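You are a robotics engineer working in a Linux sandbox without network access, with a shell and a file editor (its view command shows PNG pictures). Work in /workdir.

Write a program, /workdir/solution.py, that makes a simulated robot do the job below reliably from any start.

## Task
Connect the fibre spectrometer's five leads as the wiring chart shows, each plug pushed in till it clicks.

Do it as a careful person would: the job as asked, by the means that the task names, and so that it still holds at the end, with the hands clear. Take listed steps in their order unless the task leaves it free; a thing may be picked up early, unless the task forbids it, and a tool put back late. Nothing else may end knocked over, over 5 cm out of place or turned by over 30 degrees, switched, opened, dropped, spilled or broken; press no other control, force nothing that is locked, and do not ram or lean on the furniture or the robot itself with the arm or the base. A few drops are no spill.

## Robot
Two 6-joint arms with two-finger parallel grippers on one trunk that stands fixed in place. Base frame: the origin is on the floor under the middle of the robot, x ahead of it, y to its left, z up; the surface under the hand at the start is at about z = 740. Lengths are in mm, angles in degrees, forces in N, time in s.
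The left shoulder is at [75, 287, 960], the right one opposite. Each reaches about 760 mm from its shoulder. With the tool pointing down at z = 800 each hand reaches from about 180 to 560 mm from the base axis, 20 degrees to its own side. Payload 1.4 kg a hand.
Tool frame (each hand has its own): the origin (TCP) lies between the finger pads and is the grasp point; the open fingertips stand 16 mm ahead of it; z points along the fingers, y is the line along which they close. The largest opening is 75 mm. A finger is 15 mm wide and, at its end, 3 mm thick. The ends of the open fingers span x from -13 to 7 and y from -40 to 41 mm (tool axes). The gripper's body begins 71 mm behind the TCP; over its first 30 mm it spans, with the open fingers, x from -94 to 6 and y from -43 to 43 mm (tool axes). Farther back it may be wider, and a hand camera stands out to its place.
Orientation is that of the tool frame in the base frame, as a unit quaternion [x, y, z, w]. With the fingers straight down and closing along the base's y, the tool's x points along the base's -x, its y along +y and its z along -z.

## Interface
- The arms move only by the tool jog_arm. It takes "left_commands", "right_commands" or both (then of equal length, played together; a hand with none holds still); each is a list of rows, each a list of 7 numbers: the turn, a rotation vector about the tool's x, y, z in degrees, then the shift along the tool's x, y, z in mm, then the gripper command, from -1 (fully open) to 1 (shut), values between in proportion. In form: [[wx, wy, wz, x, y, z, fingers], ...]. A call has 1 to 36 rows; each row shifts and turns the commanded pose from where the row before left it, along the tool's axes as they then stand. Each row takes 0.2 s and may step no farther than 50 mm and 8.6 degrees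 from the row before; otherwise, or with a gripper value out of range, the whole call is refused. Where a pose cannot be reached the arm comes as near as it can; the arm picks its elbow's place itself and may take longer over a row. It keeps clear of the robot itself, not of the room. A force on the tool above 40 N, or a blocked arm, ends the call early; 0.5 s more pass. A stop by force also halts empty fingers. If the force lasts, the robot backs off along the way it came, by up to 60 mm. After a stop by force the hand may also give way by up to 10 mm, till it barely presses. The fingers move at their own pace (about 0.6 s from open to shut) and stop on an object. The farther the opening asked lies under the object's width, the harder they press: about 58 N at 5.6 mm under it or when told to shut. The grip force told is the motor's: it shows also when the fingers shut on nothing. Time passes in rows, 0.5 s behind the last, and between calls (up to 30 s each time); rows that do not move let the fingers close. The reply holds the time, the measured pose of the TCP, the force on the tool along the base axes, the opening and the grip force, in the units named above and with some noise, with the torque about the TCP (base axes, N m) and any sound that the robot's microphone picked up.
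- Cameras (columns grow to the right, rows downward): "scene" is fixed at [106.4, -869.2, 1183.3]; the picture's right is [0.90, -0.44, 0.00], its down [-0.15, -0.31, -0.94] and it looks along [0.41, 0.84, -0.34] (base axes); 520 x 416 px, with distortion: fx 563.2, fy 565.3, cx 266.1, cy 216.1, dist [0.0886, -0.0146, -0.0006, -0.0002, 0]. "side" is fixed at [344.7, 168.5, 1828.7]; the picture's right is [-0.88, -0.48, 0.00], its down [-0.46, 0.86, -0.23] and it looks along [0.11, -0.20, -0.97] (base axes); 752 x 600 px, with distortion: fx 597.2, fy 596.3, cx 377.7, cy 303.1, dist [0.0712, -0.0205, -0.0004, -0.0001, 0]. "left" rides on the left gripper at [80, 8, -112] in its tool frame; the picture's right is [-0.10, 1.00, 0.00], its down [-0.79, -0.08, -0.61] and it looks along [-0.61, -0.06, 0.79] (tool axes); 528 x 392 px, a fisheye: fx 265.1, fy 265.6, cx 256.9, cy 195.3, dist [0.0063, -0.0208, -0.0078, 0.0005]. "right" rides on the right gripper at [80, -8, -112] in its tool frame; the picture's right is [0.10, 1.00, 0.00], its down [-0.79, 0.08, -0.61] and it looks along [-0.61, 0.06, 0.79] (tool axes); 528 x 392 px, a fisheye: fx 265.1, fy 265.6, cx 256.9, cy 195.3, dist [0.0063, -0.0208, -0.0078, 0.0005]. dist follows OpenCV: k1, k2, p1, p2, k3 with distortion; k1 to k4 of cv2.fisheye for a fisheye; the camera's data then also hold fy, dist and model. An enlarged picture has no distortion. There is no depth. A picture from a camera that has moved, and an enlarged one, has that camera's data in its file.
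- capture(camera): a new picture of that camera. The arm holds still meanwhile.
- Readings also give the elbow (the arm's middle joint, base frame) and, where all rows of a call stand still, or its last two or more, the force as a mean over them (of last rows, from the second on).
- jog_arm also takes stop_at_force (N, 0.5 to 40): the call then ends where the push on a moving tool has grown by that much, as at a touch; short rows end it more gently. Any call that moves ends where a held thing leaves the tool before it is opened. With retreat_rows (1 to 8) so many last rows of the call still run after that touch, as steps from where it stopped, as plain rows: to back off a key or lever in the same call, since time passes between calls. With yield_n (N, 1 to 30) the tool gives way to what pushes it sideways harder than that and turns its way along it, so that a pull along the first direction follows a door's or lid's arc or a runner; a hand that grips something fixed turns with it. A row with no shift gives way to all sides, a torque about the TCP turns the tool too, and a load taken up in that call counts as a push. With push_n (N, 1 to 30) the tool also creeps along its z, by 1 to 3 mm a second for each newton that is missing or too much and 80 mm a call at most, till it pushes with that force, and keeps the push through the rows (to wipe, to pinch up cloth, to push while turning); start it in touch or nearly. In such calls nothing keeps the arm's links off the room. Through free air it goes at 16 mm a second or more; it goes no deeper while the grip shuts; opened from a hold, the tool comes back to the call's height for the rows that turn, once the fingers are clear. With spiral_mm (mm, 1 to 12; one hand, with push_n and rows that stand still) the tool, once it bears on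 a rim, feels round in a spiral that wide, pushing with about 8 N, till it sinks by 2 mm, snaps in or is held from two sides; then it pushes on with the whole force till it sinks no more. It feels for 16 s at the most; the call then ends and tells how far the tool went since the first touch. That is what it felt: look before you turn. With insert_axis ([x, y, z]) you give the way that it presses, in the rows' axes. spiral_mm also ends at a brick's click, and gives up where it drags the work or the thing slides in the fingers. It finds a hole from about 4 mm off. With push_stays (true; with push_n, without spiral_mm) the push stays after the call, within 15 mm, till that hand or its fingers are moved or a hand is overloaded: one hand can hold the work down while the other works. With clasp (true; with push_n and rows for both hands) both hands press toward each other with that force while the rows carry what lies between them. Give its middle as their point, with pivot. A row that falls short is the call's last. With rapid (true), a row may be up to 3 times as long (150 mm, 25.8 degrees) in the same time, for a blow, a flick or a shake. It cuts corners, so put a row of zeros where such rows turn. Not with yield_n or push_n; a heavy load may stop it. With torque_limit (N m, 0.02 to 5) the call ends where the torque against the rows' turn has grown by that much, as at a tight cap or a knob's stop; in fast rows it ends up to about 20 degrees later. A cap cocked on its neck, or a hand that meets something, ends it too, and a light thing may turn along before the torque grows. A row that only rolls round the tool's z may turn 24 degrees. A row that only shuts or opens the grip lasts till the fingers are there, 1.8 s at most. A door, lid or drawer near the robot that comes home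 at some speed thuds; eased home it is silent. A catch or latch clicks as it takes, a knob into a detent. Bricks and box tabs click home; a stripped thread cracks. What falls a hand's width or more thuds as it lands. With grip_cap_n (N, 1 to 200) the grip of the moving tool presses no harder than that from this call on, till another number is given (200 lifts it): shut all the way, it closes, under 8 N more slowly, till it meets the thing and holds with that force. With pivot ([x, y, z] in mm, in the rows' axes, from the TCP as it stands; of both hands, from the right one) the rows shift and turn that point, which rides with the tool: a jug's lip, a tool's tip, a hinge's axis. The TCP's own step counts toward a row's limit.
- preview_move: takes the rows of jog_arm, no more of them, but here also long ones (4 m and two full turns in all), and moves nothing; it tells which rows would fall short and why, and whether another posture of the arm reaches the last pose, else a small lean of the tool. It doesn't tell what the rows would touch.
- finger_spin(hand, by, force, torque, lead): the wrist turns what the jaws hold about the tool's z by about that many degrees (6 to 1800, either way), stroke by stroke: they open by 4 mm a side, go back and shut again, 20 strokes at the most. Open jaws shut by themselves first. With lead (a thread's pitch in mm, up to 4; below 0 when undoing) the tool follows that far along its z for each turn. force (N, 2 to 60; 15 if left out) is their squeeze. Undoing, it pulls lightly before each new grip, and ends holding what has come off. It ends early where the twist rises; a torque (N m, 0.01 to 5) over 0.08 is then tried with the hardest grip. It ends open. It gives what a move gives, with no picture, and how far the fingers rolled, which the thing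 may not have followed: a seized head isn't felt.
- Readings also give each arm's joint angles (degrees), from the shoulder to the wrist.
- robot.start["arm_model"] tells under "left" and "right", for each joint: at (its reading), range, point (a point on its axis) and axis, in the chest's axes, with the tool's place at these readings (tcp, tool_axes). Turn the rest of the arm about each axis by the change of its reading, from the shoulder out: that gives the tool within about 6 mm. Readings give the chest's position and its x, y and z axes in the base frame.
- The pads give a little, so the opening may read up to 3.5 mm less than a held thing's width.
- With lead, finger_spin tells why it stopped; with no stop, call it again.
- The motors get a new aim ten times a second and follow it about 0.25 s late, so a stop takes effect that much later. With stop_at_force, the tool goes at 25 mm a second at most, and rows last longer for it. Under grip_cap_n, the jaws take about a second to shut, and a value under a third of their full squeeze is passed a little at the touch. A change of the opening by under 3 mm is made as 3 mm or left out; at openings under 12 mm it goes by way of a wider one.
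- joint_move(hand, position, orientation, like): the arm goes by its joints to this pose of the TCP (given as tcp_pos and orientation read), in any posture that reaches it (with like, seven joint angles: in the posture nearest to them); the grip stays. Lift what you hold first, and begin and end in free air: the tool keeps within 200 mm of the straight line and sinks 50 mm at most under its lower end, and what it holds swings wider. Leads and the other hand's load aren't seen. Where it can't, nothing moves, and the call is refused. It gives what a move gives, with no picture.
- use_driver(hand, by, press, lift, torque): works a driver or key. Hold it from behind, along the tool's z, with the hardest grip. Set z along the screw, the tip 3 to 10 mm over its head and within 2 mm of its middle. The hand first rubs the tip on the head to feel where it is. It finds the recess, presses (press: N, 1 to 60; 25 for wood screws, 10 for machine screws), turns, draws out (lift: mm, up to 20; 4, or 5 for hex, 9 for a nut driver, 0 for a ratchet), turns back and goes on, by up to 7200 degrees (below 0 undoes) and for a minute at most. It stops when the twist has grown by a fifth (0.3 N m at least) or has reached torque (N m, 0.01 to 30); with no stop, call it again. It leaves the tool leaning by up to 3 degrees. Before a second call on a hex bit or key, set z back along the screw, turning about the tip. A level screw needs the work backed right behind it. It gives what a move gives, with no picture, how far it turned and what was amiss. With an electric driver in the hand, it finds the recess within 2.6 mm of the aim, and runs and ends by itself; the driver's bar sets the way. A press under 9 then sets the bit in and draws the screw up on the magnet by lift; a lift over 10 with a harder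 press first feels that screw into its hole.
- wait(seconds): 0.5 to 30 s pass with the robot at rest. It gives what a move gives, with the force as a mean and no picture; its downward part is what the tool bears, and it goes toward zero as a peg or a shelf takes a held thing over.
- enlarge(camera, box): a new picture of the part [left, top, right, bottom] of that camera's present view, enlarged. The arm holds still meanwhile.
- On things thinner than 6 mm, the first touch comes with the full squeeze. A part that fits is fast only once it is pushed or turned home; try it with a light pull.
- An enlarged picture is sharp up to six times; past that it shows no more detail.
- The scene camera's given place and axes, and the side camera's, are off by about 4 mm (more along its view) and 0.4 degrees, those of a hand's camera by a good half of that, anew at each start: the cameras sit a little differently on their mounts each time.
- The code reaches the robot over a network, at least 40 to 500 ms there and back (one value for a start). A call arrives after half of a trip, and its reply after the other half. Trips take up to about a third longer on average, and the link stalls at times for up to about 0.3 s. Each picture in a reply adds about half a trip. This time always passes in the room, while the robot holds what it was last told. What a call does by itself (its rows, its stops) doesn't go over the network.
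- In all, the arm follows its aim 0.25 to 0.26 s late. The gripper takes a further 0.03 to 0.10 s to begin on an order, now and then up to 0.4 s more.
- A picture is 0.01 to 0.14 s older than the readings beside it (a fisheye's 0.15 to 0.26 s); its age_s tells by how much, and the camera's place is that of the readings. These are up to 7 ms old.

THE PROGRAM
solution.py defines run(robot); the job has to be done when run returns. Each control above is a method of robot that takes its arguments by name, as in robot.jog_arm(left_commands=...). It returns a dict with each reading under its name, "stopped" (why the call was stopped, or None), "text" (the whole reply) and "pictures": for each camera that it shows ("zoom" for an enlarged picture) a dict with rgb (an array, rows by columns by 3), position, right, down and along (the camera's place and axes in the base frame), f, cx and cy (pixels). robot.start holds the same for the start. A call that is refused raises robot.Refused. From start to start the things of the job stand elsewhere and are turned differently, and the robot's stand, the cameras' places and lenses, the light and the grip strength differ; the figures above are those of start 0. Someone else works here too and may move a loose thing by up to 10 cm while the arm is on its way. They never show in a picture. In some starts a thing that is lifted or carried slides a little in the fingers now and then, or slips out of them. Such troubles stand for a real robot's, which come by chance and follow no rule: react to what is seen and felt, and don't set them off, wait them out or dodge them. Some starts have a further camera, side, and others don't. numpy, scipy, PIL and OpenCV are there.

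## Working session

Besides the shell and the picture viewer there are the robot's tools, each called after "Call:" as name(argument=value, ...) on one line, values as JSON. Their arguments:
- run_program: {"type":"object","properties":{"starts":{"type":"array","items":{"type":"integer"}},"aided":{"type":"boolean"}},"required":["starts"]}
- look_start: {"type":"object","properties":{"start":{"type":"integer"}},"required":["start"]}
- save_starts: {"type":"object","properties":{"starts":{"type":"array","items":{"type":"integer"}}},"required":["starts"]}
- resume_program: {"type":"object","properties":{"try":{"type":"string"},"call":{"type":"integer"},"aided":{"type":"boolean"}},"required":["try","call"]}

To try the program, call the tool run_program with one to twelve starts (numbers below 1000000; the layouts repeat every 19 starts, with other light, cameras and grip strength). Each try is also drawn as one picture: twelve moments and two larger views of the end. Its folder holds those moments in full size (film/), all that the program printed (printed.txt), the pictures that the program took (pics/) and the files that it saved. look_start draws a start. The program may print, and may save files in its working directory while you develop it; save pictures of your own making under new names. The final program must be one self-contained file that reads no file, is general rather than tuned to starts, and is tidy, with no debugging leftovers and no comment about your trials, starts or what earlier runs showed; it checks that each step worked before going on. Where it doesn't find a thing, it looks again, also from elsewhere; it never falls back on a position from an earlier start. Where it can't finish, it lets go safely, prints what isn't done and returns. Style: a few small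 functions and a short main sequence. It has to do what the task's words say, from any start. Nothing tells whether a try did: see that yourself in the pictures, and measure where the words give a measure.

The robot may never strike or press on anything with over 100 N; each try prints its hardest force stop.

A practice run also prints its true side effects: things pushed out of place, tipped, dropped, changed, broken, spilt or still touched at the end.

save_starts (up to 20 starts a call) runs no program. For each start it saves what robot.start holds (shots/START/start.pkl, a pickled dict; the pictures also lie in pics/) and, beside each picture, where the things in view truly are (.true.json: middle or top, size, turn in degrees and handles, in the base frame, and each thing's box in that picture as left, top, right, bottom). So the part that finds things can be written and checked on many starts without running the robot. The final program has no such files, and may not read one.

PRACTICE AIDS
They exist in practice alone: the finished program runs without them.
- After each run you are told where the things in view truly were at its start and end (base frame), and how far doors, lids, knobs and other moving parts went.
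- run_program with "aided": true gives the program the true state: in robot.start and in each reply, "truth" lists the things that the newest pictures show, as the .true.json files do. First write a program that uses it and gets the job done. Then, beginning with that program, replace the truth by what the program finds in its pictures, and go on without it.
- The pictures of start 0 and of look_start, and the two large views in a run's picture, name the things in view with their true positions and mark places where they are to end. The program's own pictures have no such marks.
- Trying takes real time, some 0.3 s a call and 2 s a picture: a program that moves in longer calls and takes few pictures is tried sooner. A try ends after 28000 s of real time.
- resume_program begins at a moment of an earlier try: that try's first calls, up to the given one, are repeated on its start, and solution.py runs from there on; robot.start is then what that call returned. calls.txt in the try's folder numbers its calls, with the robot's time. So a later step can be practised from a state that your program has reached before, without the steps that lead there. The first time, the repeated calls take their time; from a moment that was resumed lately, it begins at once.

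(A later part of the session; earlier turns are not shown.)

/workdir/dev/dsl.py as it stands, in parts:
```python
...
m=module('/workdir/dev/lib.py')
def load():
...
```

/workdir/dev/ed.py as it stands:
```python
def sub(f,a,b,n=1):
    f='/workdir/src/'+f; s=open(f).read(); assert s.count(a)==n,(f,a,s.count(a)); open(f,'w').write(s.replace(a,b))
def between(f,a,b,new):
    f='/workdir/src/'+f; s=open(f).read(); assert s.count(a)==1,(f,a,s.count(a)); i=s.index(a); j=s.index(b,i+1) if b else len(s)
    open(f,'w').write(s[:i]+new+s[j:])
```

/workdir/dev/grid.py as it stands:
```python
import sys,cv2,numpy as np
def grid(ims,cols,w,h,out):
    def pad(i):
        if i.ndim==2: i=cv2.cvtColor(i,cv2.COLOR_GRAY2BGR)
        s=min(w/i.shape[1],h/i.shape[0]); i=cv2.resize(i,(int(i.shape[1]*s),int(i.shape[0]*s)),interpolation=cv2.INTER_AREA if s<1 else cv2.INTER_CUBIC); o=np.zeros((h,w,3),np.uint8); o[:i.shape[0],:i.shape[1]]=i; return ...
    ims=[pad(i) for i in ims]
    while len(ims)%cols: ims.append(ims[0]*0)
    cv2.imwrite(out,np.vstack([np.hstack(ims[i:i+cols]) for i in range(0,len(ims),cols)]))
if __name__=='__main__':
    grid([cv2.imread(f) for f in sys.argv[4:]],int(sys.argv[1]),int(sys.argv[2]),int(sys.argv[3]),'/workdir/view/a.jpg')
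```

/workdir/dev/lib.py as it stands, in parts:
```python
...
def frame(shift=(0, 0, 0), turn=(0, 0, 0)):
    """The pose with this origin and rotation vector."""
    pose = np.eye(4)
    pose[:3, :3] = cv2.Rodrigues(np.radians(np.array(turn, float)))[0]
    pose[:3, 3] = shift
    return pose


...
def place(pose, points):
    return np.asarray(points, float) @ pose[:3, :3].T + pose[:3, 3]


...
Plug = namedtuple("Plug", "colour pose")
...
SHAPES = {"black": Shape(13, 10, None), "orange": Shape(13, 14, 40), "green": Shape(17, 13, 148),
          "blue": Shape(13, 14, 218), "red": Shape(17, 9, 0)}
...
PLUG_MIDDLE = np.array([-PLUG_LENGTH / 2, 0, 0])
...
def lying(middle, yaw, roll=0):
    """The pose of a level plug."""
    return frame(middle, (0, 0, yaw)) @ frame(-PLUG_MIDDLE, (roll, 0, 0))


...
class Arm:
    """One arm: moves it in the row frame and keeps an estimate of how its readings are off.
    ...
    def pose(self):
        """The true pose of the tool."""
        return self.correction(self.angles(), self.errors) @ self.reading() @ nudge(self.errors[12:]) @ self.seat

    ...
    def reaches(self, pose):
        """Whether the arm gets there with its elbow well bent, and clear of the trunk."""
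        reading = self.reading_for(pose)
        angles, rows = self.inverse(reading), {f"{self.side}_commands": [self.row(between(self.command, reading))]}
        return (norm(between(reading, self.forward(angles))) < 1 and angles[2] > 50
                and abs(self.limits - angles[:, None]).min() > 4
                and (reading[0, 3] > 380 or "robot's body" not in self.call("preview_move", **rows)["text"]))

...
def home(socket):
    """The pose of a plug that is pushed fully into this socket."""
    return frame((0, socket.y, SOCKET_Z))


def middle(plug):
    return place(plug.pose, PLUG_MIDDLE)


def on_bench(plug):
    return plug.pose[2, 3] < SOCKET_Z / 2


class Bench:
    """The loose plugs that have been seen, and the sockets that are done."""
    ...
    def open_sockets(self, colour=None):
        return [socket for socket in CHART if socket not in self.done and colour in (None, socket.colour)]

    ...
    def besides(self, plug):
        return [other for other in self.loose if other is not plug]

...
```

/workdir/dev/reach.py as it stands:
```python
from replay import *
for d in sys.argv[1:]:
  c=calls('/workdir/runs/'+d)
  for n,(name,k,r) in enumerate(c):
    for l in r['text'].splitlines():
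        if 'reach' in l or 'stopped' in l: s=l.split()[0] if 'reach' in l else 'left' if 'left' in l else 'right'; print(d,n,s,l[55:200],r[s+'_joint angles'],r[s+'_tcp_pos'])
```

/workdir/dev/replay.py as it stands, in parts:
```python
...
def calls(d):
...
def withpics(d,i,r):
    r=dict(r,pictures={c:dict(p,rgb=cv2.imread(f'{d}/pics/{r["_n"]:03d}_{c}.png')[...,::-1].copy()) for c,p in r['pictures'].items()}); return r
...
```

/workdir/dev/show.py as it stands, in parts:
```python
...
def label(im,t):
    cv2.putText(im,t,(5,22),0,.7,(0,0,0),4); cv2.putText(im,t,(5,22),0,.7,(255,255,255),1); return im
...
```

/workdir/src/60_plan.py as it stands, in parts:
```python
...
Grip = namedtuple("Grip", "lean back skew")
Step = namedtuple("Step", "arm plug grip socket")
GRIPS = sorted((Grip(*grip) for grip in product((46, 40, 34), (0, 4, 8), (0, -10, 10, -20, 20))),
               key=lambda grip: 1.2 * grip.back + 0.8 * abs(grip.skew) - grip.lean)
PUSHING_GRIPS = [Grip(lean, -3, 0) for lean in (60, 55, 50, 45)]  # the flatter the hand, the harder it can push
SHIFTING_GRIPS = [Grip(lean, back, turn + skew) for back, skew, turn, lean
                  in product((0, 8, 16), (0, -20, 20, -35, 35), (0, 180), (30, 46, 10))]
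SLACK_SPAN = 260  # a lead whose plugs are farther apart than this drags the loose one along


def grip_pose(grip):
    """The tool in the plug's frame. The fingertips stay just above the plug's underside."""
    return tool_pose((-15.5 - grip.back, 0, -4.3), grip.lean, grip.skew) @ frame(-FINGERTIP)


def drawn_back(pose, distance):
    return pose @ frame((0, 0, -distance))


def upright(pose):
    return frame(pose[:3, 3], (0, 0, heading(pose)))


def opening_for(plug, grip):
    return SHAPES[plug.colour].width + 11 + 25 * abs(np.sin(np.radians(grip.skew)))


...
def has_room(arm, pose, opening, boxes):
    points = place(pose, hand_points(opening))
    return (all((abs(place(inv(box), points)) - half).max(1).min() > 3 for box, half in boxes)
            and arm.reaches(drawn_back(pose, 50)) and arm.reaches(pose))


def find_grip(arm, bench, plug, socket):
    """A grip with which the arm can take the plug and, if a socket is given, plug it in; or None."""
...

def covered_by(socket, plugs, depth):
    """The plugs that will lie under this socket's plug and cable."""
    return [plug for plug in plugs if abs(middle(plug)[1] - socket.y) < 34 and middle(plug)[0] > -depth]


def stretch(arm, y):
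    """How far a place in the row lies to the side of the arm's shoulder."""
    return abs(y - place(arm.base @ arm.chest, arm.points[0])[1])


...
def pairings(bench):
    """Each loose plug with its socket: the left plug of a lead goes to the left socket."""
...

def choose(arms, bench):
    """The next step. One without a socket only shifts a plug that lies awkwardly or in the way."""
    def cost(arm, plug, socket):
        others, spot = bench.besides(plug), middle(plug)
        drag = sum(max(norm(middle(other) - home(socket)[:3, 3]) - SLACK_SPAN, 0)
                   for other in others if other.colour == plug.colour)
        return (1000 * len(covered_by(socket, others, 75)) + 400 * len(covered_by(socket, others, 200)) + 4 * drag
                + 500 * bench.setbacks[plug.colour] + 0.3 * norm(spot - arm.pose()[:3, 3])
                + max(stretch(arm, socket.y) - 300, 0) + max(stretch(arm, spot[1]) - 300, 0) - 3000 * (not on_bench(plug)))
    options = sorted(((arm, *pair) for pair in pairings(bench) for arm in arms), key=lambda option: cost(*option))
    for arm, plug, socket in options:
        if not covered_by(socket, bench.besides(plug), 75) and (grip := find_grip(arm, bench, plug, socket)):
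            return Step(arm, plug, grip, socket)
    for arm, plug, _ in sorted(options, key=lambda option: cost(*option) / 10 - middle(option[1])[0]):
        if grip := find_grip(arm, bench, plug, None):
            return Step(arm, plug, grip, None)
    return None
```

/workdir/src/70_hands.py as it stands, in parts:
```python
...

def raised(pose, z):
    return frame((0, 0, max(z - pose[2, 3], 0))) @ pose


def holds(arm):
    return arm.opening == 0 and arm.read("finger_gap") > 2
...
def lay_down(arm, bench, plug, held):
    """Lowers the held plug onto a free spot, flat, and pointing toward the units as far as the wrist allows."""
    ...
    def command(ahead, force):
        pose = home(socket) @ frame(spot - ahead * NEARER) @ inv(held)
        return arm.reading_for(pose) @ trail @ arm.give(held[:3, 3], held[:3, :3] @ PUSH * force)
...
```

```bash
cd /workdir; sed -n '/^\[467 /,/^\[520 /p' runs/017_start2/log.txt | cut -c1-200; echo; grep 'seen orange' runs/017_start2/log.txt | cut -c1-150; echo; sed -n '/^\[336 /,/^\[384 /p' runs/017_start2/log.txt | grep -E ' F |!!' | cut -c1-220; echo; sed -n '/^\[190 /,/^\[317 /p' runs/017_start15/log.txt | grep -E ' F |!!|hand' | cut -c1-170; cd dev; python3 reach.py 017_start6 | cut -c1-500;  sed -n '/^\[542 /,/^\[572 /p' ../runs/017_start6/log.txt | cut -c1-220
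```

```text
[467 666s] seen orange [-29.   87.3] [-18.88  95.58   6.69   0.88   0.72  35.95] 1.0 T[]
[467 666s] STEP left orange [-30.22  87.36   6.79] 35.96 Grip(lean=46, back=16, skew=-35) None
[471 672s] close [-1.25  0.62  0.43 -0.45  0.61 -0.84] 1.0 T[]
[475 680s] grasp [-2.59  0.9  -1.    0.31  0.88 -0.09] 0.8 [-14.55  -1.82  16.2 ]
[481 687s] seen orange [-19.    79.78] [-10.55  88.83   6.81   0.87   0.62  39.97] 1.0 T[]
[481 687s] FAILED the fingers did not close on the orange plug alone
[485 693s] check light source LIGHT [1.5 0.  0.  0.  0.  0. ] 0
[490 703s] check mini computer DATA [-5.5  0.   0.   0.   0.   0. ] 0
[498 717s] seen orange [-19.  80.] [-10.47  88.9    6.78   0.74   0.43  39.99] 1.0 T[]
[509 739s] seen red [-181. -458.] [-177.97 -471.68    5.57   -0.49   -0.67  -75.15] 0.98 T[]
[518 746s] seen red [-182.   -458.15] [-177.92 -471.79    5.92   -0.87   -1.49  -75.47] 0.99 T[]
[520 746s] STEP right red [-181.43 -458.25    5.53] -75.48 Grip(lean=40, back=0, skew=0) Socket(colour='red', name='mini computer DATA', y=-520)

[41 54s] seen orange [-33.  92.] [-20.01  91.58   6.36  -0.23  -0.33   0.98] 1.0 T[]
[45 61s] seen orange [-33.  -4.] [-18.33  -4.38   6.1    0.3    0.1    0.93] 1.0 T[]
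[146 204s] seen orange [-33.    91.07] [-20.25  91.57   6.2    0.06   0.24   0.94] 0.98 T[]
[193 271s] seen orange [-33.    -4.61] [-18.48  -4.48   6.27  -0.13  -0.29   0.87] 1.0 T[]
[279 394s] seen orange [-29.    87.34] [-18.65  95.49   6.54   0.84   0.97  35.81] 1.0 T[]
[467 666s] seen orange [-29.   87.3] [-18.88  95.58   6.69   0.88   0.72  35.95] 1.0 T[]
[481 687s] seen orange [-19.    79.78] [-10.55  88.83   6.81   0.87   0.62  39.97] 1.0 T[]
[498 717s] seen orange [-19.  80.] [-10.47  88.9    6.78   0.74   0.43  39.99] 1.0 T[]
[571 827s] seen orange [-21.  78.] [-10.65  89.06   7.2    1.24   0.44  40.15] 1.0 T[]
[621 916s] seen orange [-21.  78.] [-10.47  89.04   6.73   2.01   1.02  39.93] 1.0 T[]
[625 922s] seen orange [-19.  80.] [-9.84 88.89  6.32 -0.85 -0.12 39.91] 0.97 T[]
[677 1013s] seen orange [-19.  80.] [-10.25  88.83   6.65   0.74   0.36  39.97] 1.0 T[]
[728 1104s] seen orange [-21.  78.] [-10.69  88.96   7.1    0.82   0.73  39.94] 1.0 T[]
[776 1182s] seen orange [-21.  78.] [-10.43  89.04   6.66   1.6    0.85  39.89] 1.0 T[]
[780 1188s] seen orange [-19.  80.] [-9.96 88.84  6.23 -1.16  0.16 39.82] 0.97 T[]
[831 1278s] seen orange [-19.  80.] [-10.31  88.82   6.75   0.53   0.34  39.94] 1.0 T[]

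[358 509s] F 0 [-10.28   0.41   0.66   0.31   0.25  -0.4 ] [-1.63 -0.94  0.39] 1 T[([550.3, 234.5, 741.3], 0, -1.8)]
[360 512s] F 3 [-7.83  0.63  0.45  0.14  0.09 -0.33] [-2.4   0.37 -1.71] 11 T[([549.8, 234.3, 741.5], 0, -1.9)]
[362 514s] F 6 [-4.92  0.91 -0.11  0.26  0.32 -0.28] [-6.28 -0.59 -1.84] 22 T[([549.9, 234.0, 741.0], 0, -1.7)]
[364 517s] F 9 [-0.84  0.93 -0.27  0.21 -0.25 -0.44] [-9.72 -1.52 -1.28] 32 T[([549.8, 234.0, 741.3], 0, -2.3)]
[366 520s] F 12 [ 0.56  0.9  -0.3  -0.15  0.57 -0.3 ] [-17.23  -1.48   2.84] 44 T[([550.4, 234.0, 741.2], 0, -2.4)]
[368 522s] F 15 [ 0.82  0.89 -0.31 -0.06  0.83 -0.23] [-17.96  -1.07   0.48] 55 T[([550.2, 234.1, 741.1], 0, -2.2)]
[370 524s] F 18 [ 2.19  0.87 -0.37 -0.06  0.7  -0.16] [-17.66   0.55   0.67] 65 T[([549.8, 234.1, 741.2], 0, -2.3)]
[372 527s] F 21 [ 2.57  0.87 -0.38 -0.02  0.6  -0.16] [-24.86  -0.74   4.71] 76 T[([550.4, 234.1, 741.3], 0, -1.4)]
[373 530s] !! snap stopped in row 4 (right hand): the force on the tool passed its limit at 40 N (the readings are from after the stop); the commanded pose is now the measured one

[202 235s] hand [-0.37  0.19 -0.66  0.03 -0.66 -0.05] 0.75 15.9 T[([455.9, 84.3, 741.6], 0, 0.1)]
[213 250s] F 0 [-9.33 -0.06  0.55 -0.23  0.65 -0.1 ] [-1.39 -0.09  0.41] 4 T[([454.8, 85.0, 739.3], 0, -0.4), ([463.8, -25.0, 739.3], 0, 1.6)]
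[215 252s] F 3 [-9.14  0.02  0.64 -0.38  0.46 -0.06] [ 0.41 -0.27 -4.09] 9 T[([454.6, 85.0, 739.2], 0, -0.5), ([463.6, -25.0, 739.2], 0, 1.5)]
[217 254s] F 6 [-8.88 -0.    0.7  -0.38  0.39 -0.11] [-2.96 -0.01 -4.2 ] 21 T[([455.4, 85.0, 739.2], 0, -0.6), ([463.4, -25.0, 739.2], 0, 1.4)]
[219 257s] F 9 [-7.81 -0.05  0.71 -0.36  0.46 -0.2 ] [-4.44 -0.43 -7.17] 31 T[([455.3, 85.0, 739.2], 0, -0.5), ([462.3, -25.0, 739.2], 0, 1.5)]
[221 259s] F 12 [-6.51 -0.01  0.58 -0.48  0.5   0.01] [-8.93  0.78 -3.53] 43 T[([455.0, 85.0, 739.3], 0, -0.5), ([461.0, -25.0, 739.3], 0, 1.5)]
[223 262s] F 15 [-6.19  0.    0.6  -0.45  0.21  0.01] [-6.98  0.77 -6.56] 55 T[([455.7, 85.0, 739.4], 0, -0.8), ([460.7, -25.0, 739.4], 0, 1.2)]
[228 271s] hand [ 0.28 -0.01 -0.14 -0.04  0.06 -0.04] 0.74 15.9 T[([455.7, 84.6, 742.4], 0, 0.1)]
[239 285s] F 0 [-8.09 -0.58  2.   -0.14  0.49 -0.19] [-1.41  0.05  0.18] 2 T[([454.6, 84.5, 739.9], 0, -0.5), ([462.6, -24.5, 737.9], 0, 1.5)]
[241 288s] F 3 [-8.1  -0.45  1.98 -0.61  0.71 -0.58] [-1.95 -0.55 -2.61] 11 T[([454.6, 84.3, 739.8], 1, -0.3), ([462.6, -24.7, 737.8], 1, 1.7)]
[243 290s] F 6 [-8.   -0.42  1.97 -0.61  0.7  -0.51] [-3.14  0.09 -4.53] 22 T[([454.5, 84.3, 739.9], 1, -0.3), ([462.5, -24.7, 737.9], 1, 1.7)]
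[245 293s] F 9 [-7.55 -0.38  0.69 -0.44  0.68 -0.36] [-1.77  0.33 -6.13] 34 T[([455.0, 84.3, 740.1], 0, -0.3), ([462.0, -24.7, 739.1], 0, 1.7)]
[247 295s] F 12 [-6.29 -0.04  0.49 -0.38  0.44 -0.18] [-7.88  0.46 -4.47] 44 T[([454.8, 85.0, 739.4], 0, -0.6), ([460.8, -25.0, 739.4], 0, 1.4)]
[249 297s] F 15 [-4.62  0.02  0.44 -0.42  0.1  -0.06] [-11.9    0.78  -2.69] 56 T[([455.1, 85.0, 739.5], 0, 0.1), ([459.1, -25.0, 739.5], 0, 1.1)]
[254 306s] hand [ 0.06 -0.01 -0.07 -0.02  0.1  -0.04] 0.73 15.9 T[([455.8, 84.1, 742.2], 0, -0.0)]
[265 321s] F 0 [-9.02  0.12 -2.62  0.06  0.26 -0.02] [-0.77  0.06  1.34] 3 T[([454.5, 84.9, 739.6], 0, 0.3), ([463.5, -25.1, 742.6], 0, 1.3)]
[267 323s] F 3 [-8.92  0.14 -3.    0.04  0.   -0.12] [-1.88 -0.37  1.06] 10 T[([454.4, 84.8, 740.0], 0, 0.0), ([463.4, -25.2, 743.0], 0, 1.0)]
[269 325s] F 6 [-8.95  0.16 -3.04 -0.1   0.12 -0.35] [-6.13 -0.04 -1.01] 20 T[([454.5, 84.8, 740.0], 0, 0.1), ([463.5, -25.2, 743.0], 0, 1.1)]
[271 328s] F 9 [-8.89  0.14 -3.04  0.09  0.26 -0.17] [-7.99  0.57 -2.54] 32 T[([454.4, 84.8, 740.0], 0, 0.3), ([463.4, -25.2, 743.0], 0, 1.3)]
[273 330s] F 12 [-8.82  0.09 -2.78  0.11 -0.07 -0.13] [-11.27   0.72   0.3 ] 43 T[([454.3, 84.9, 739.8], 0, -0.1), ([463.3, -25.1, 742.8], 0, 0.9)]
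[275 333s] F 15 [-8.85  0.08 -2.83  0.12 -0.1  -0.18] [-15.11   0.64   1.92] 55 T[([454.3, 84.9, 739.9], 0, -0.1), ([463.3, -25.1, 742.9], 0, 0.9)]
[280 341s] hand [-0.34 -0.03  0.04  0.02  0.14 -0.03] 0.72 15.9 T[([456.5, 84.1, 741.6], -1, 0.3)]
[291 356s] F 0 [-9.08  1.55  0.43 -0.13  0.35 -0.22] [-3.43 -0.26  3.03] 3 T[([455.6, 84.4, 739.5], 0, -0.7), ([463.6, -26.6, 739.5], 0, 1.3)]
[293 358s] F 3 [-8.3   0.95  0.51 -0.25  0.33 -0.3 ] [-2.53  0.39 -0.91] 10 T[([454.8, 85.0, 739.4], 0, 0.3), ([462.8, -26.0, 739.4], 0, 1.3)]
[295 361s] F 6 [-7.3   0.61  0.46 -0.26 -0.04 -0.16] [-3.93  0.02 -0.71] 21 T[([454.8, 84.3, 739.6], 0, -0.0), ([461.8, -25.7, 739.6], 0, 1.0)]
[297 363s] F 9 [-6.59  0.41  0.45 -0.21  0.32 -0.04] [-8.11  0.09 -2.45] 32 T[([455.1, 84.6, 739.5], 0, 0.3), ([461.1, -25.4, 739.5], 0, 1.3)]
[299 366s] F 12 [-5.89  0.29  0.49 -0.34  0.4   0.14] [-8.77  0.36 -3.94] 44 T[([455.4, 84.7, 739.4], 1, -0.6), ([460.4, -25.3, 739.4], 0, 1.4)]
[301 368s] F 15 [-4.47  0.21  0.41 -0.33 -0.04  0.27] [-13.87   0.84   0.26] 55 T[([455.0, 84.9, 739.6], 1, -0.0), ([459.0, -25.1, 739.6], 0, 1.0)]
[302 370s] !! snap None
[303 370s] F 18 [-1.1  -0.04  0.4  -0.31 -0.43  0.3 ] [-10.66   0.64  -5.34] 65 T[([455.6, 85.1, 739.7], 1, -0.4), ([455.6, -24.9, 739.7], 0, 0.6)]
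[542 532s] STEP left blue [ -82.13 -302.69    5.78] 2.03 Grip(lean=46, back=0, skew=0) Socket(colour='blue', name='sample sphere OUT', y=-205)
[546 537s] close [ 2.14 -0.42 -0.08 -0.93 -0.88  0.2 ] 0.93 T[]
[550 541s] !! None stopped in row 1 (left hand): the force on the tool passed its limit at 40 N (the readings are from after the stop); the commanded pose is now the measured one
[557 548s] seen black [-117.   -398.38] [-125.64 -395.71    6.53   -1.19    0.72  163.22] 0.0 T[]
[558 548s] seen black [  -5.   -406.38] [   6.16 -411.77    6.19   -0.5    -3.    -90.51] 0.41 T[]
[559 548s] seen black [-187.   -408.38] [-189.78 -410.88    6.54    1.81    1.53 -177.4 ] 0.0 T[]
[560 548s] seen black [ -83.   -288.38] [ -71.59 -292.68    6.27    5.07   -5.58  -28.46] 0.0 T[]
[561 548s] seen blue [ -79.   -304.38] [ -62.59 -303.34    5.08   -0.69   -2.26    2.12] 0.99 T[]
[561 548s] FAILED the left arm could not finish a move
[568 552s] seen black [  -3.   -313.86] [  -0.81 -315.56    6.53    1.82    5.91  177.39] 0.48 T[]
[569 552s] seen black [ -79.   -289.86] [ -72.18 -292.42    6.22    5.61   -6.18  -28.79] 0.0 T[]
[570 552s] seen blue [ -77.   -303.86] [ -63.28 -303.21    5.85   -2.29   -0.83    1.89] 0.91 T[]
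[572 552s] STEP left blue [ -77.27 -303.68    5.66] 1.9 Grip(lean=46, back=4, skew=0) Socket(colour='blue', name='sample sphere OUT', y=-205)Traceback (most recent call last):
  File "/workdir/dev/reach.py", line 6, in <module>
    if 'reach' in l or 'stopped' in l: s=l.split()[0] if 'reach' in l else 'left' if 'left' in l else 'right'; print(d,n,s,l[55:200],r[s+'_joint angles'],r[s+'_tcp_pos'])
                                                                                                                                     ~^^^^^^^^^^^^^^^^^^^
KeyError: 'every_joint angles'
```

```bash
cd /workdir/dev; cat > pics.py <<'E'
from replay import *
from show import label
from grid import grid
os.system('rm -f /workdir/view/a.jpg')
out=[]
for a in sys.argv[3:]:
    if 'start' in a: d='/workdir/runs/'+a; c=calls(d); continue
    lo,_,hi=a.partition('-')
    for n in range(int(lo),int(hi or lo)+1):
        if c[n][0] in('capture','enlarge') or not hi:
            for k,p in withpics(d,n,c[n][2])['pictures'].items(): out.append(label(p['rgb'][::-1,::-1,::-1].copy(),f'{n}'))
grid(out,int(sys.argv[1]),int(sys.argv[2]),int(int(sys.argv[2])*.8),'/workdir/view/a.jpg')
E
python3 pics.py 4 380 017_start2 464-486 017_start6 540-560
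```

```text
(no output)
```

View /workdir/view/a.jpg

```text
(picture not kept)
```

```bash
cd /workdir/dev; cat > reach.py <<'E'
from replay import *
for d in sys.argv[1:]:
    for n,(name,k,r) in enumerate(calls('/workdir/runs/'+d)):
        if name=='jog_arm' and isinstance(r,dict):
            s='left' if 'left_commands' in k else 'right'
            for l in r['text'].splitlines():
                if 'reach' in l or 'stopped' in l: print(d,n,s,l[:260],r[s+'_joint angles'],r[s+'_tcp_pos'],len(k[s+'_commands']))
E
python3 reach.py 017_start{6,2,5,11,15,16}; python3 - <<'E'
from replay import *
for s,X,Y in ((6,505,285),(16,555,235),(11,505,185)):
    c=calls(f'/workdir/runs/017_start{s}'); T={}
    for _,_,r in c[-70:]:
        for t in r.get('truth') or []:
            if 'lead' in t['name']: T[t['name'],round(t['centre'][1]/40)]=t
    for t in T.values(): print(s,t['name'],(np.array(t['corners'])-(X,Y,740)).astype(int).tolist())
E
```

```text
017_start6 172 left left hand out of reach, approached as far as the arm can: row 1 (row 1: the arm would meet the robot's body; short by 3.0 mm and 1.0 degrees) [-34.1, -8.4, 0.0, 159.9, -7.3, 64.4, -43.1] [303.7, 410.8, 823.6] 9
017_start6 174 left left hand out of reach, approached as far as the arm can: row 1 (row 1: the arm would meet the robot's body; short by 29.0 mm and 3.0 degrees) [-34.0, -8.4, 0.0, 159.9, -7.3, 64.4, -43.1] [303.8, 410.7, 823.6] 8
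017_start6 550 left stopped in row 1 (left hand): the force on the tool passed its limit at 40 N (the readings are from after the stop); the commanded pose is now the measured one [53.4, 43.1, 0.0, 105.8, -3.8, 128.3, 42.3] [410.0, -36.7, 772.7] 3
017_start2 373 right stopped in row 4 (right hand): the force on the tool passed its limit at 40 N (the readings are from after the stop); the commanded pose is now the measured one [24.1, 44.1, 0.0, 97.3, 1.9, 107.1, 15.4] [541.8, -125.7, 781.0] 4
017_start15 42 left left hand out of reach, approached as far as the arm can: row 5 (row 5: the arm would meet the robot's body; short by 14.0 mm and 4.0 degrees) [47.4, 12.2, 0.0, 135.7, 5.6, 115.4, 45.0] [319.0, 82.8, 816.3] 11
017_start15 106 right right hand out of reach, approached as far as the arm can: row 2 (row 2: the arm would meet the robot's body; short by 10.0 mm and 3.0 degrees) [21.9, -5.9, 0.0, 156.0, -2.5, 109.2, 36.2] [317.6, -228.9, 818.5] 11
6 power lead [[-37, 160, 40], [-193, 149, 3], [-182, 74, 5], [-37, 55, 41]]
6 fibre lead [[-36, 0, 39], [-154, 3, 5], [-162, -63, 10], [-36, -149, 40]]
6 shutter lead [[-37, -55, 40], [-135, -88, 13], [-134, -250, 7], [-36, -300, 40]]
6 fibre lead [[-36, -204, 40], [-163, -226, 8], [-179, -329, 5], [-36, -355, 40]]
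6 data lead [[-36, -410, 39], [-183, -417, 3], [-178, -504, 6], [-36, -520, 40]]
16 power lead [[-36, 160, 40], [-192, 149, 4], [-181, 74, 5], [-36, 55, 40]]
16 fibre lead [[-36, 0, 40], [-173, -21, 7], [-174, -117, 3], [-36, -150, 40]]
16 shutter lead [[-36, -55, 40], [-134, -89, 16], [-136, -251, 11], [-36, -300, 40]]
16 fibre lead [[-36, -204, 40], [-162, -225, 2], [-179, -328, 4], [-36, -355, 40]]
16 data lead [[-36, -410, 40], [-184, -415, 4], [-176, -506, 6], [-37, -520, 40]]
11 power lead [[-36, 160, 40], [-192, 133, 4], [-185, 61, 4], [-36, 55, 40]]
11 fibre lead [[-36, 0, 39], [-173, -22, 7], [-174, -118, 3], [-36, -150, 40]]
11 shutter lead [[-119, -73, 21], [-223, -234, 45], [-157, -301, 67], [-37, -55, 40]]
11 fibre lead [[-36, -204, 40], [-160, -229, 2], [-179, -332, 4], [-36, -355, 40]]
11 data lead [[-36, -410, 40], [-183, -416, 4], [-175, -507, 6], [-36, -520, 39]]
11 shutter lead [[-37, -55, 40], [-135, -90, 17], [-137, -252, 10], [-36, -300, 40]]
```

```bash
cd /workdir/runs; ls 017_start6/film 017_start15/film
```

```text
017_start15/film:
00_0s.png
01_32s.png
02_81s.png
03_115s.png
04_162s.png
05_225s.png
06_351s.png
07_484s.png
08_598s.png
09_702s.png
10_864s.png
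11_997s.png

017_start6/film:
00_0s.png
01_37s.png
02_64s.png
03_99s.png
04_123s.png
05_173s.png
06_215s.png
07_299s.png
08_375s.png
09_513s.png
10_600s.png
11_687s.png
```

View /workdir/runs/017_start6/film.png

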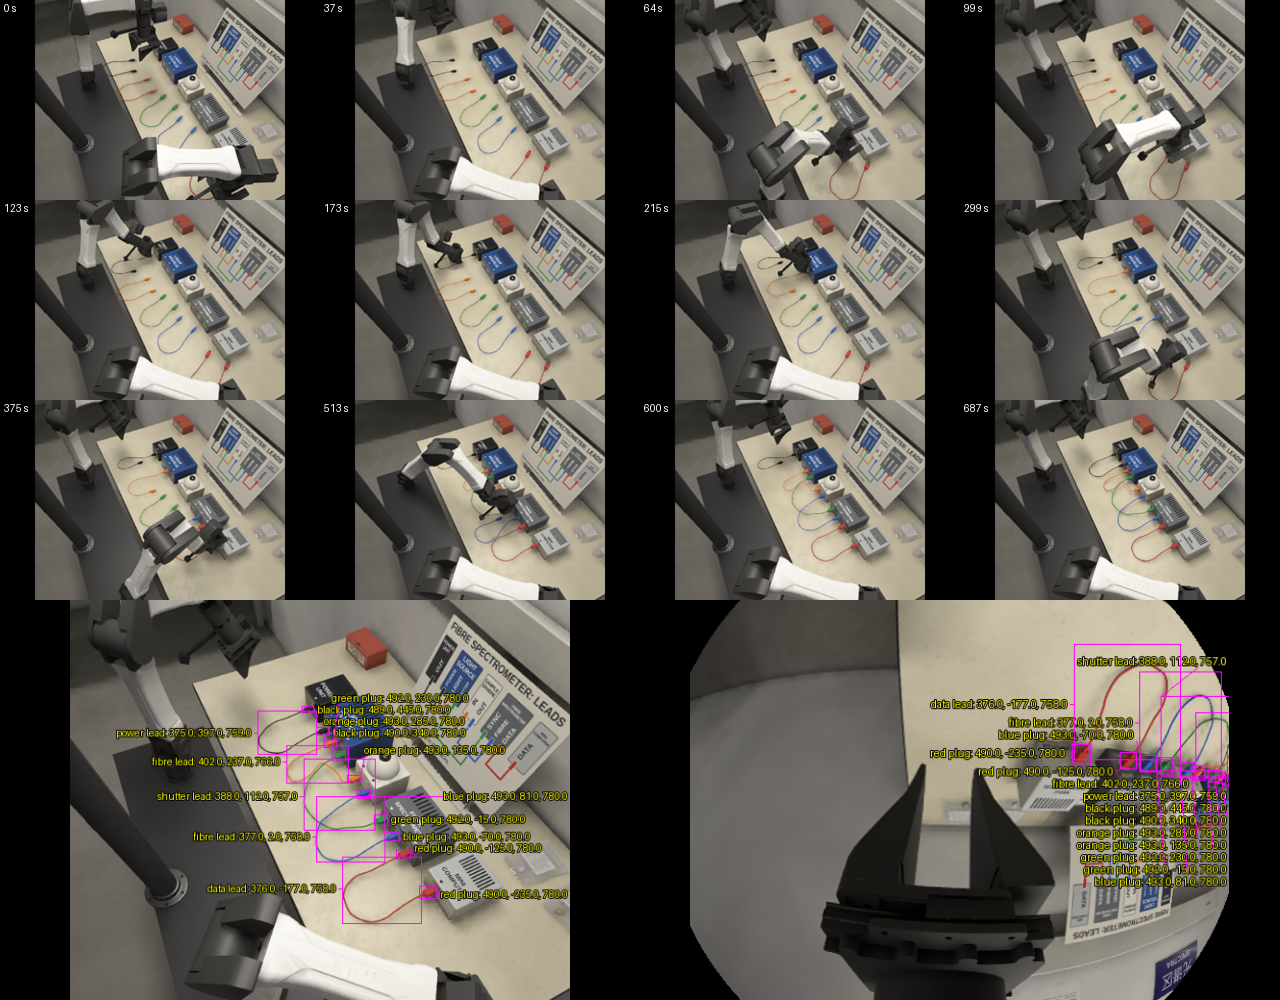

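```bash
cd /workdir/dev; cat > e1.py <<'E'
from ed import *
sub('60_plan.py','''SHIFTING_GRIPS = [Grip(lean, back, turn + skew) for back, skew, turn, lean
                  in product((0, 8, 16), (0, -20, 20, -35, 35), (0, 180), (30, 46, 10))]
SLACK_SPAN = 260  # a lead whose plugs are farther apart than this drags the loose one along
''','''SHIFTING_GRIPS = [Grip(lean, back, turn + skew) for back, skew, turn, lean  # the last ones take the cable
                  in product((0, 8, 30), (0, -20, 20, -35, 35), (0, 180), (30, 46, 10))]
SLACK_SPAN = 200  # a lead whose plugs are farther apart than this drags the loose one along
''')
sub('60_plan.py','''    return SHAPES[plug.colour].width + 11 + 25''','''    return 18 if grip.back > 20 else SHAPES[plug.colour].width + 11 + 25''')
sub('60_plan.py','''            and arm.reaches(drawn_back(pose, 50)) and arm.reaches(pose))''','''            and all(map(arm.reaches, (raised(drawn_back(pose, 55), 100), drawn_back(pose, 55), pose))))''')
sub('70_hands.py','''def raised(pose, z):
    return frame((0, 0, max(z - pose[2, 3], 0))) @ pose


''','')
sub('60_plan.py','''def upright(pose):''','''def raised(pose, z):
    return frame((0, 0, max(z - pose[2, 3], 0))) @ pose


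def upright(pose):''')
between('60_plan.py','def covered_by','def stretch','''def cover(socket, pose):
    """How much a plug in this socket and its hanging cable would be in the way of taking one that lies so: 0 to 1."""
    x, y, _ = place(pose, [PLUG_MIDDLE, 3 * PLUG_MIDDLE]).T
    return max(np.interp(abs(y - socket.y), (25, 55), (1, 0)) * np.interp(x, (-180, -60), (0.1, 1)))


''')
between('60_plan.py','def choose(',None,'''def choose(arms, bench):
    """The next step. One without a socket only shifts a plug that lies awkwardly or in the way."""
    def harm(plug, socket):
        return [cover(socket, other.pose) for other in bench.besides(plug) if on_bench(plug)] + [0]

    def cost(arm, plug, socket):
        spot, goal = middle(plug), home(socket)[:3, 3]
        drag = sum(200 + norm(spot - goal) + 2 * max(norm(middle(other) - goal) - SLACK_SPAN, 0)
                   for other in bench.besides(plug) if other.colour == plug.colour)
        return (1000 * sum(harm(plug, socket)) + drag + 300 * bench.setbacks[plug.colour] - 3000 * (not on_bench(plug))
                + max(stretch(arm, socket.y) - 300, 0) + max(stretch(arm, spot[1]) - 300, 0)
                + 0.2 * norm(spot - arm.pose()[:3, 3]) - 2 * spot[0])

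    def hindrance(arm, plug, socket):
        return (sum(cover(other, plug.pose) for other in bench.open_sockets() if other != socket)
                - stretch(arm, middle(plug)[1]) / 2000 - bench.setbacks[plug.colour] / 4)
    options = [(arm, *pair) for pair in pairings(bench) for arm in arms]
    for tolerated in (0.5, 1):
        for arm, plug, socket in sorted(options, key=lambda option: cost(*option)):
            if max(harm(plug, socket)) <= tolerated and (grip := find_grip(arm, bench, plug, socket)):
                return Step(arm, plug, grip, socket)
        for arm, plug, _ in sorted(options, key=lambda option: -hindrance(*option)):
            if on_bench(plug) and (grip := find_grip(arm, bench, plug, None)):
                return Step(arm, plug, grip, None)
    return None

''')
E
python3 e1.py && python3 build.py && python3 lint.py; cat > sim.py <<'E'
from dsl import *
import json,time
XY={0:(555,135),1:(555,235),2:(555,235),3:(555,235),4:(555,185),5:(555,235),6:(505,285),7:(555,135),8:(505,235),10:(555,185),11:(505,185),15:(455,85),16:(555,235)}
def setup(s):
    X,Y=XY[s]; T=set()
    for f in glob.glob(f'/workdir/shots/{s}/pics/*.true.json'):
        j=json.load(open(f)); j=j if isinstance(j,list) else j.get('things',j)
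        T|={(x['name'].split()[0],x['centre'][0],x['centre'][1],x['yaw']+90) for x in j if 'plug' in x['name']}
    class R:
        start=pickle.load(open(f'/workdir/shots/{s}/start.pkl','rb')); Refused=KeyError; n=0
        def preview_move(**k):
            (side,(r,)),=k.items(); a=arms[side[0]=='r']; p=a.command@m.frame(r[3:6],r[:3]); R.n+=1
            c=m.place(p,list(m.product((76,100),(-20,20),(-108,-132))))
            return dict(text="robot's body" if c[:,0].min()<(158 if c[:,2].min()<850 else 128) else '')
    arms=[m.Arm(R,x,[]) for x in ('left','right')]
    for a in arms: a.base=m.frame((-X,-Y,-740))
    b=m.Bench(); b.loose=[m.Plug(c,m.lying((x-X,y-Y,6.5),w)) for c,x,y,w in T]
    return arms,b,R
if __name__=='__main__':
  for s in [int(a) for a in sys.argv[1:]] or XY:
    arms,b,R=setup(s); out=[]; t=time.time()
    for _ in range(16):
        if not b.open_sockets(): break
        st=m.choose(arms,b)
        if st is None: out.append('STUCK'); break
        c=max([m.cover(k,st.plug.pose) for k in b.done]+[0]); p=m.middle(st.plug)
        o=f"{st.arm.side[0]}.{st.plug.colour[:3]}({p[0]:.0f},{p[1]:.0f})"+('' if st.grip==m.GRIPS[0] else 'G%d,%d,%d'%st.grip)+(f'!{c:.1f}' if c>.15 else '')
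        b.loose=b.besides(st.plug); a=st.arm
        if st.socket: b.done.add(st.socket); a.pose=lambda k=st.socket:m.home(k)
        else:
            a.pose=lambda st=st:st.plug.pose@m.grip_pose(st.grip._replace(skew=0)); a.move=a.trim=lambda *x,**k:0
            m.lay_down(a,b,st.plug,m.inv(m.grip_pose(st.grip._replace(skew=0)))); q=[x for x in b.loose if x.colour==st.plug.colour]
            o+='>>(%d,%d)'%tuple(m.middle(q[0])[:2]) if q else '>>?'
        out.append(o)
    print(s,' '.join(out),R.n,round(time.time()-t))
E
python3 sim.py
```

```text
unused []
0 l.bla(-47,110) l.bla(-31,15) r.red(-63,-515) r.blu(-65,-371) r.red(-48,-421) l.ora(-155,34)!0.3 l.gre(-57,-120) l.ora(-155,-62)!0.3 r.gre(-49,-215)G30,0,0>>(-110,-177) r.blu(-101,-283)G30,0,0>>(-110,-280) r.blu(-110,-280)G30,0,0>>(-110,-280) r.blu(-110,-280)G30,0,0>>(-110,-280) r.blu(-110,-280)G30,0,0>>(-110,-280) r.blu(-110,-280)G30,0,0>>(-110,-280) r.blu(-110,-280)G30,0,0>>(-110,-280) r.blu(-110,-280)G30,0,0>>(-110,-280) 4 1
1 l.ora(-54,-69) l.ora(-65,-164) l.bla(-39,174) l.bla(-51,269) r.blu(-57,-393) r.red(-45,-488) r.red(-71,-581) r.blu(-78,-300) r.gre(-182,-304) l.gre(-146,-215)!0.4 5 1
2 l.gre(-70,-100) l.bla(-134,204) r.blu(-71,-331) r.gre(-70,-196) r.blu(-98,-238) l.ora(-31,-5)!0.2 l.ora(-32,91) l.bla(-122,109) r.red(-158,-341)!0.3 r.red(-196,-429)G40,0,0 9 1
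3 r.red(-42,-542) r.red(-18,-449) r.blu(-130,-399)!0.5 l.ora(-168,27) l.bla(-149,129) l.bla(-180,220) l.gre(-143,-143) l.ora(-205,-60)G46,0,-10 r.blu(-102,-307)G30,0,0!0.2>>(-110,-280) l.gre(-102,-230)G30,0,0>>(-110,-184) l.gre(-110,-184)G30,0,0!0.4>>(-110,-177) r.blu(-110,-280)G30,0,0>>(-110,-280) r.blu(-110,-280)G30,0,0>>(-110,-280) r.blu(-110,-280)G30,0,0>>(-110,-280) r.blu(-110,-280)G30,0,0>>(-110,-280) r.blu(-110,-280)G30,0,0>>(-110,-280) 19 2
4 r.red(-29,-437) r.red(-40,-533) r.blu(-36,-344) l.ora(-109,-55) l.gre(-60,-94) r.gre(-69,-189) r.blu(-11,-251)G46,4,0!0.2 l.ora(-133,-150) l.bla(-113,135) l.bla(-62,216) 2 1
5 r.red(-75,-516) l.gre(-71,-113) l.ora(-56,2) l.ora(-65,98) l.bla(-146,88) l.bla(-204,165) r.blu(-33,-409) r.red(-108,-426) r.blu(-31,-313)G30,0,0!0.4>>(-110,-280) l.gre(-51,-207)G30,0,0>>(-110,-177) r.blu(-110,-280)G30,0,0>>(-110,-280) r.blu(-110,-280)G30,0,0>>(-110,-280) r.blu(-110,-280)G30,0,0>>(-110,-280) r.blu(-110,-280)G30,0,0>>(-110,-280) r.blu(-110,-280)G30,0,0>>(-110,-280) r.blu(-110,-280)G30,0,0>>(-110,-280) 5 1
6 l.ora(-126,20) r.blu(-46,-393) r.red(-53,-534) r.red(-6,-618) l.bla(-149,207)G34,0,0 l.gre(-100,-139) l.ora(-131,-76)!0.5 l.gre(-70,-231)G30,0,0>>(-110,-186) r.blu(-80,-304)G30,0,0!0.3>>(-110,-280) l.gre(-110,-187)G30,0,0!0.4>>(-110,-177) l.blu(-110,-280)G30,0,0>>(-110,-280) l.blu(-110,-280)G30,0,0>>(-110,-280) l.blu(-110,-280)G30,0,0>>(-110,-280) l.blu(-110,-280)G30,0,0>>(-110,-280) l.blu(-110,-280)G30,0,0>>(-110,-280) l.blu(-110,-280)G30,0,0>>(-110,-280) 628 15
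7 r.gre(-131,-239) r.blu(-44,-377) r.blu(-7,-465)G46,8,-10 r.red(-72,-507) r.red(-80,-603) l.gre(-106,-147) l.ora(-155,27) l.ora(-146,-69)!0.4 l.bla(-108,169) l.bla(-50,246) 6 1
8 r.blu(-65,-384) r.red(-124,-469) r.red(-100,-562) l.bla(-50,188) l.bla(-108,111)!0.4 l.ora(-133,60)!0.5 l.gre(-66,-130)G30,0,0>>(-110,-169) l.gre(-110,-169)G30,0,0>>(-110,-177) l.gre(-110,-177)G30,0,0>>(-110,-177) l.gre(-110,-177)G30,0,0>>(-110,-177) l.gre(-110,-177)G30,0,0>>(-110,-177) l.gre(-110,-177)G30,0,0>>(-110,-177) l.gre(-110,-177)G30,0,0>>(-110,-177) l.gre(-110,-177)G30,0,0>>(-110,-177) l.gre(-110,-177)G30,0,0>>(-110,-177) l.gre(-110,-177)G30,0,0>>(-110,-177) 88 2
10 r.blu(-91,-347) r.red(-122,-512) r.red(-131,-417) l.bla(-38,116) l.bla(-97,191) r.gre(-38,-191)>>(-110,-177) l.ora(-86,-6)G30,0,0>>(-110,-42) l.ora(-112,86)!0.5 l.gre(-110,-177)G30,0,0>>(-110,-177) l.gre(-110,-177)G30,0,0>>(-110,-177) l.gre(-110,-177)G30,0,0>>(-110,-177) l.gre(-110,-177)G30,0,0>>(-110,-177) l.gre(-110,-177)G30,0,0>>(-110,-177) l.gre(-110,-177)G30,0,0>>(-110,-177) l.gre(-110,-177)G30,0,0>>(-110,-177) l.gre(-110,-177)G30,0,0>>(-110,-177) 2 3
11 l.bla(-61,154) l.bla(-121,229) l.ora(-96,-81) l.ora(-151,-160) r.blu(-98,-362) r.red(-84,-514) r.red(-40,-599) r.blu(-89,-267) r.gre(-148,-309)G34,0,0 l.gre(-144,-213)G34,4,0!0.4 48 1
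15 r.blu(-26,-336) l.bla(-41,102) l.bla(-46,7) r.red(-63,-460) r.red(-92,-552)G40,0,0 l.ora(-70,-33) l.gre(-110,-99)G46,0,10 r.gre(-66,-183) r.blu(-28,-240) r.ora(-40,-125) 30 1
16 r.blu(-84,-388) r.red(-61,-494) r.red(-35,-586) l.ora(-145,45) l.ora(-162,-50) l.bla(-166,199) l.bla(-192,106)G40,0,0 l.gre(-111,-228) r.blu(-54,-297) r.gre(-163,-311) 14 1
```

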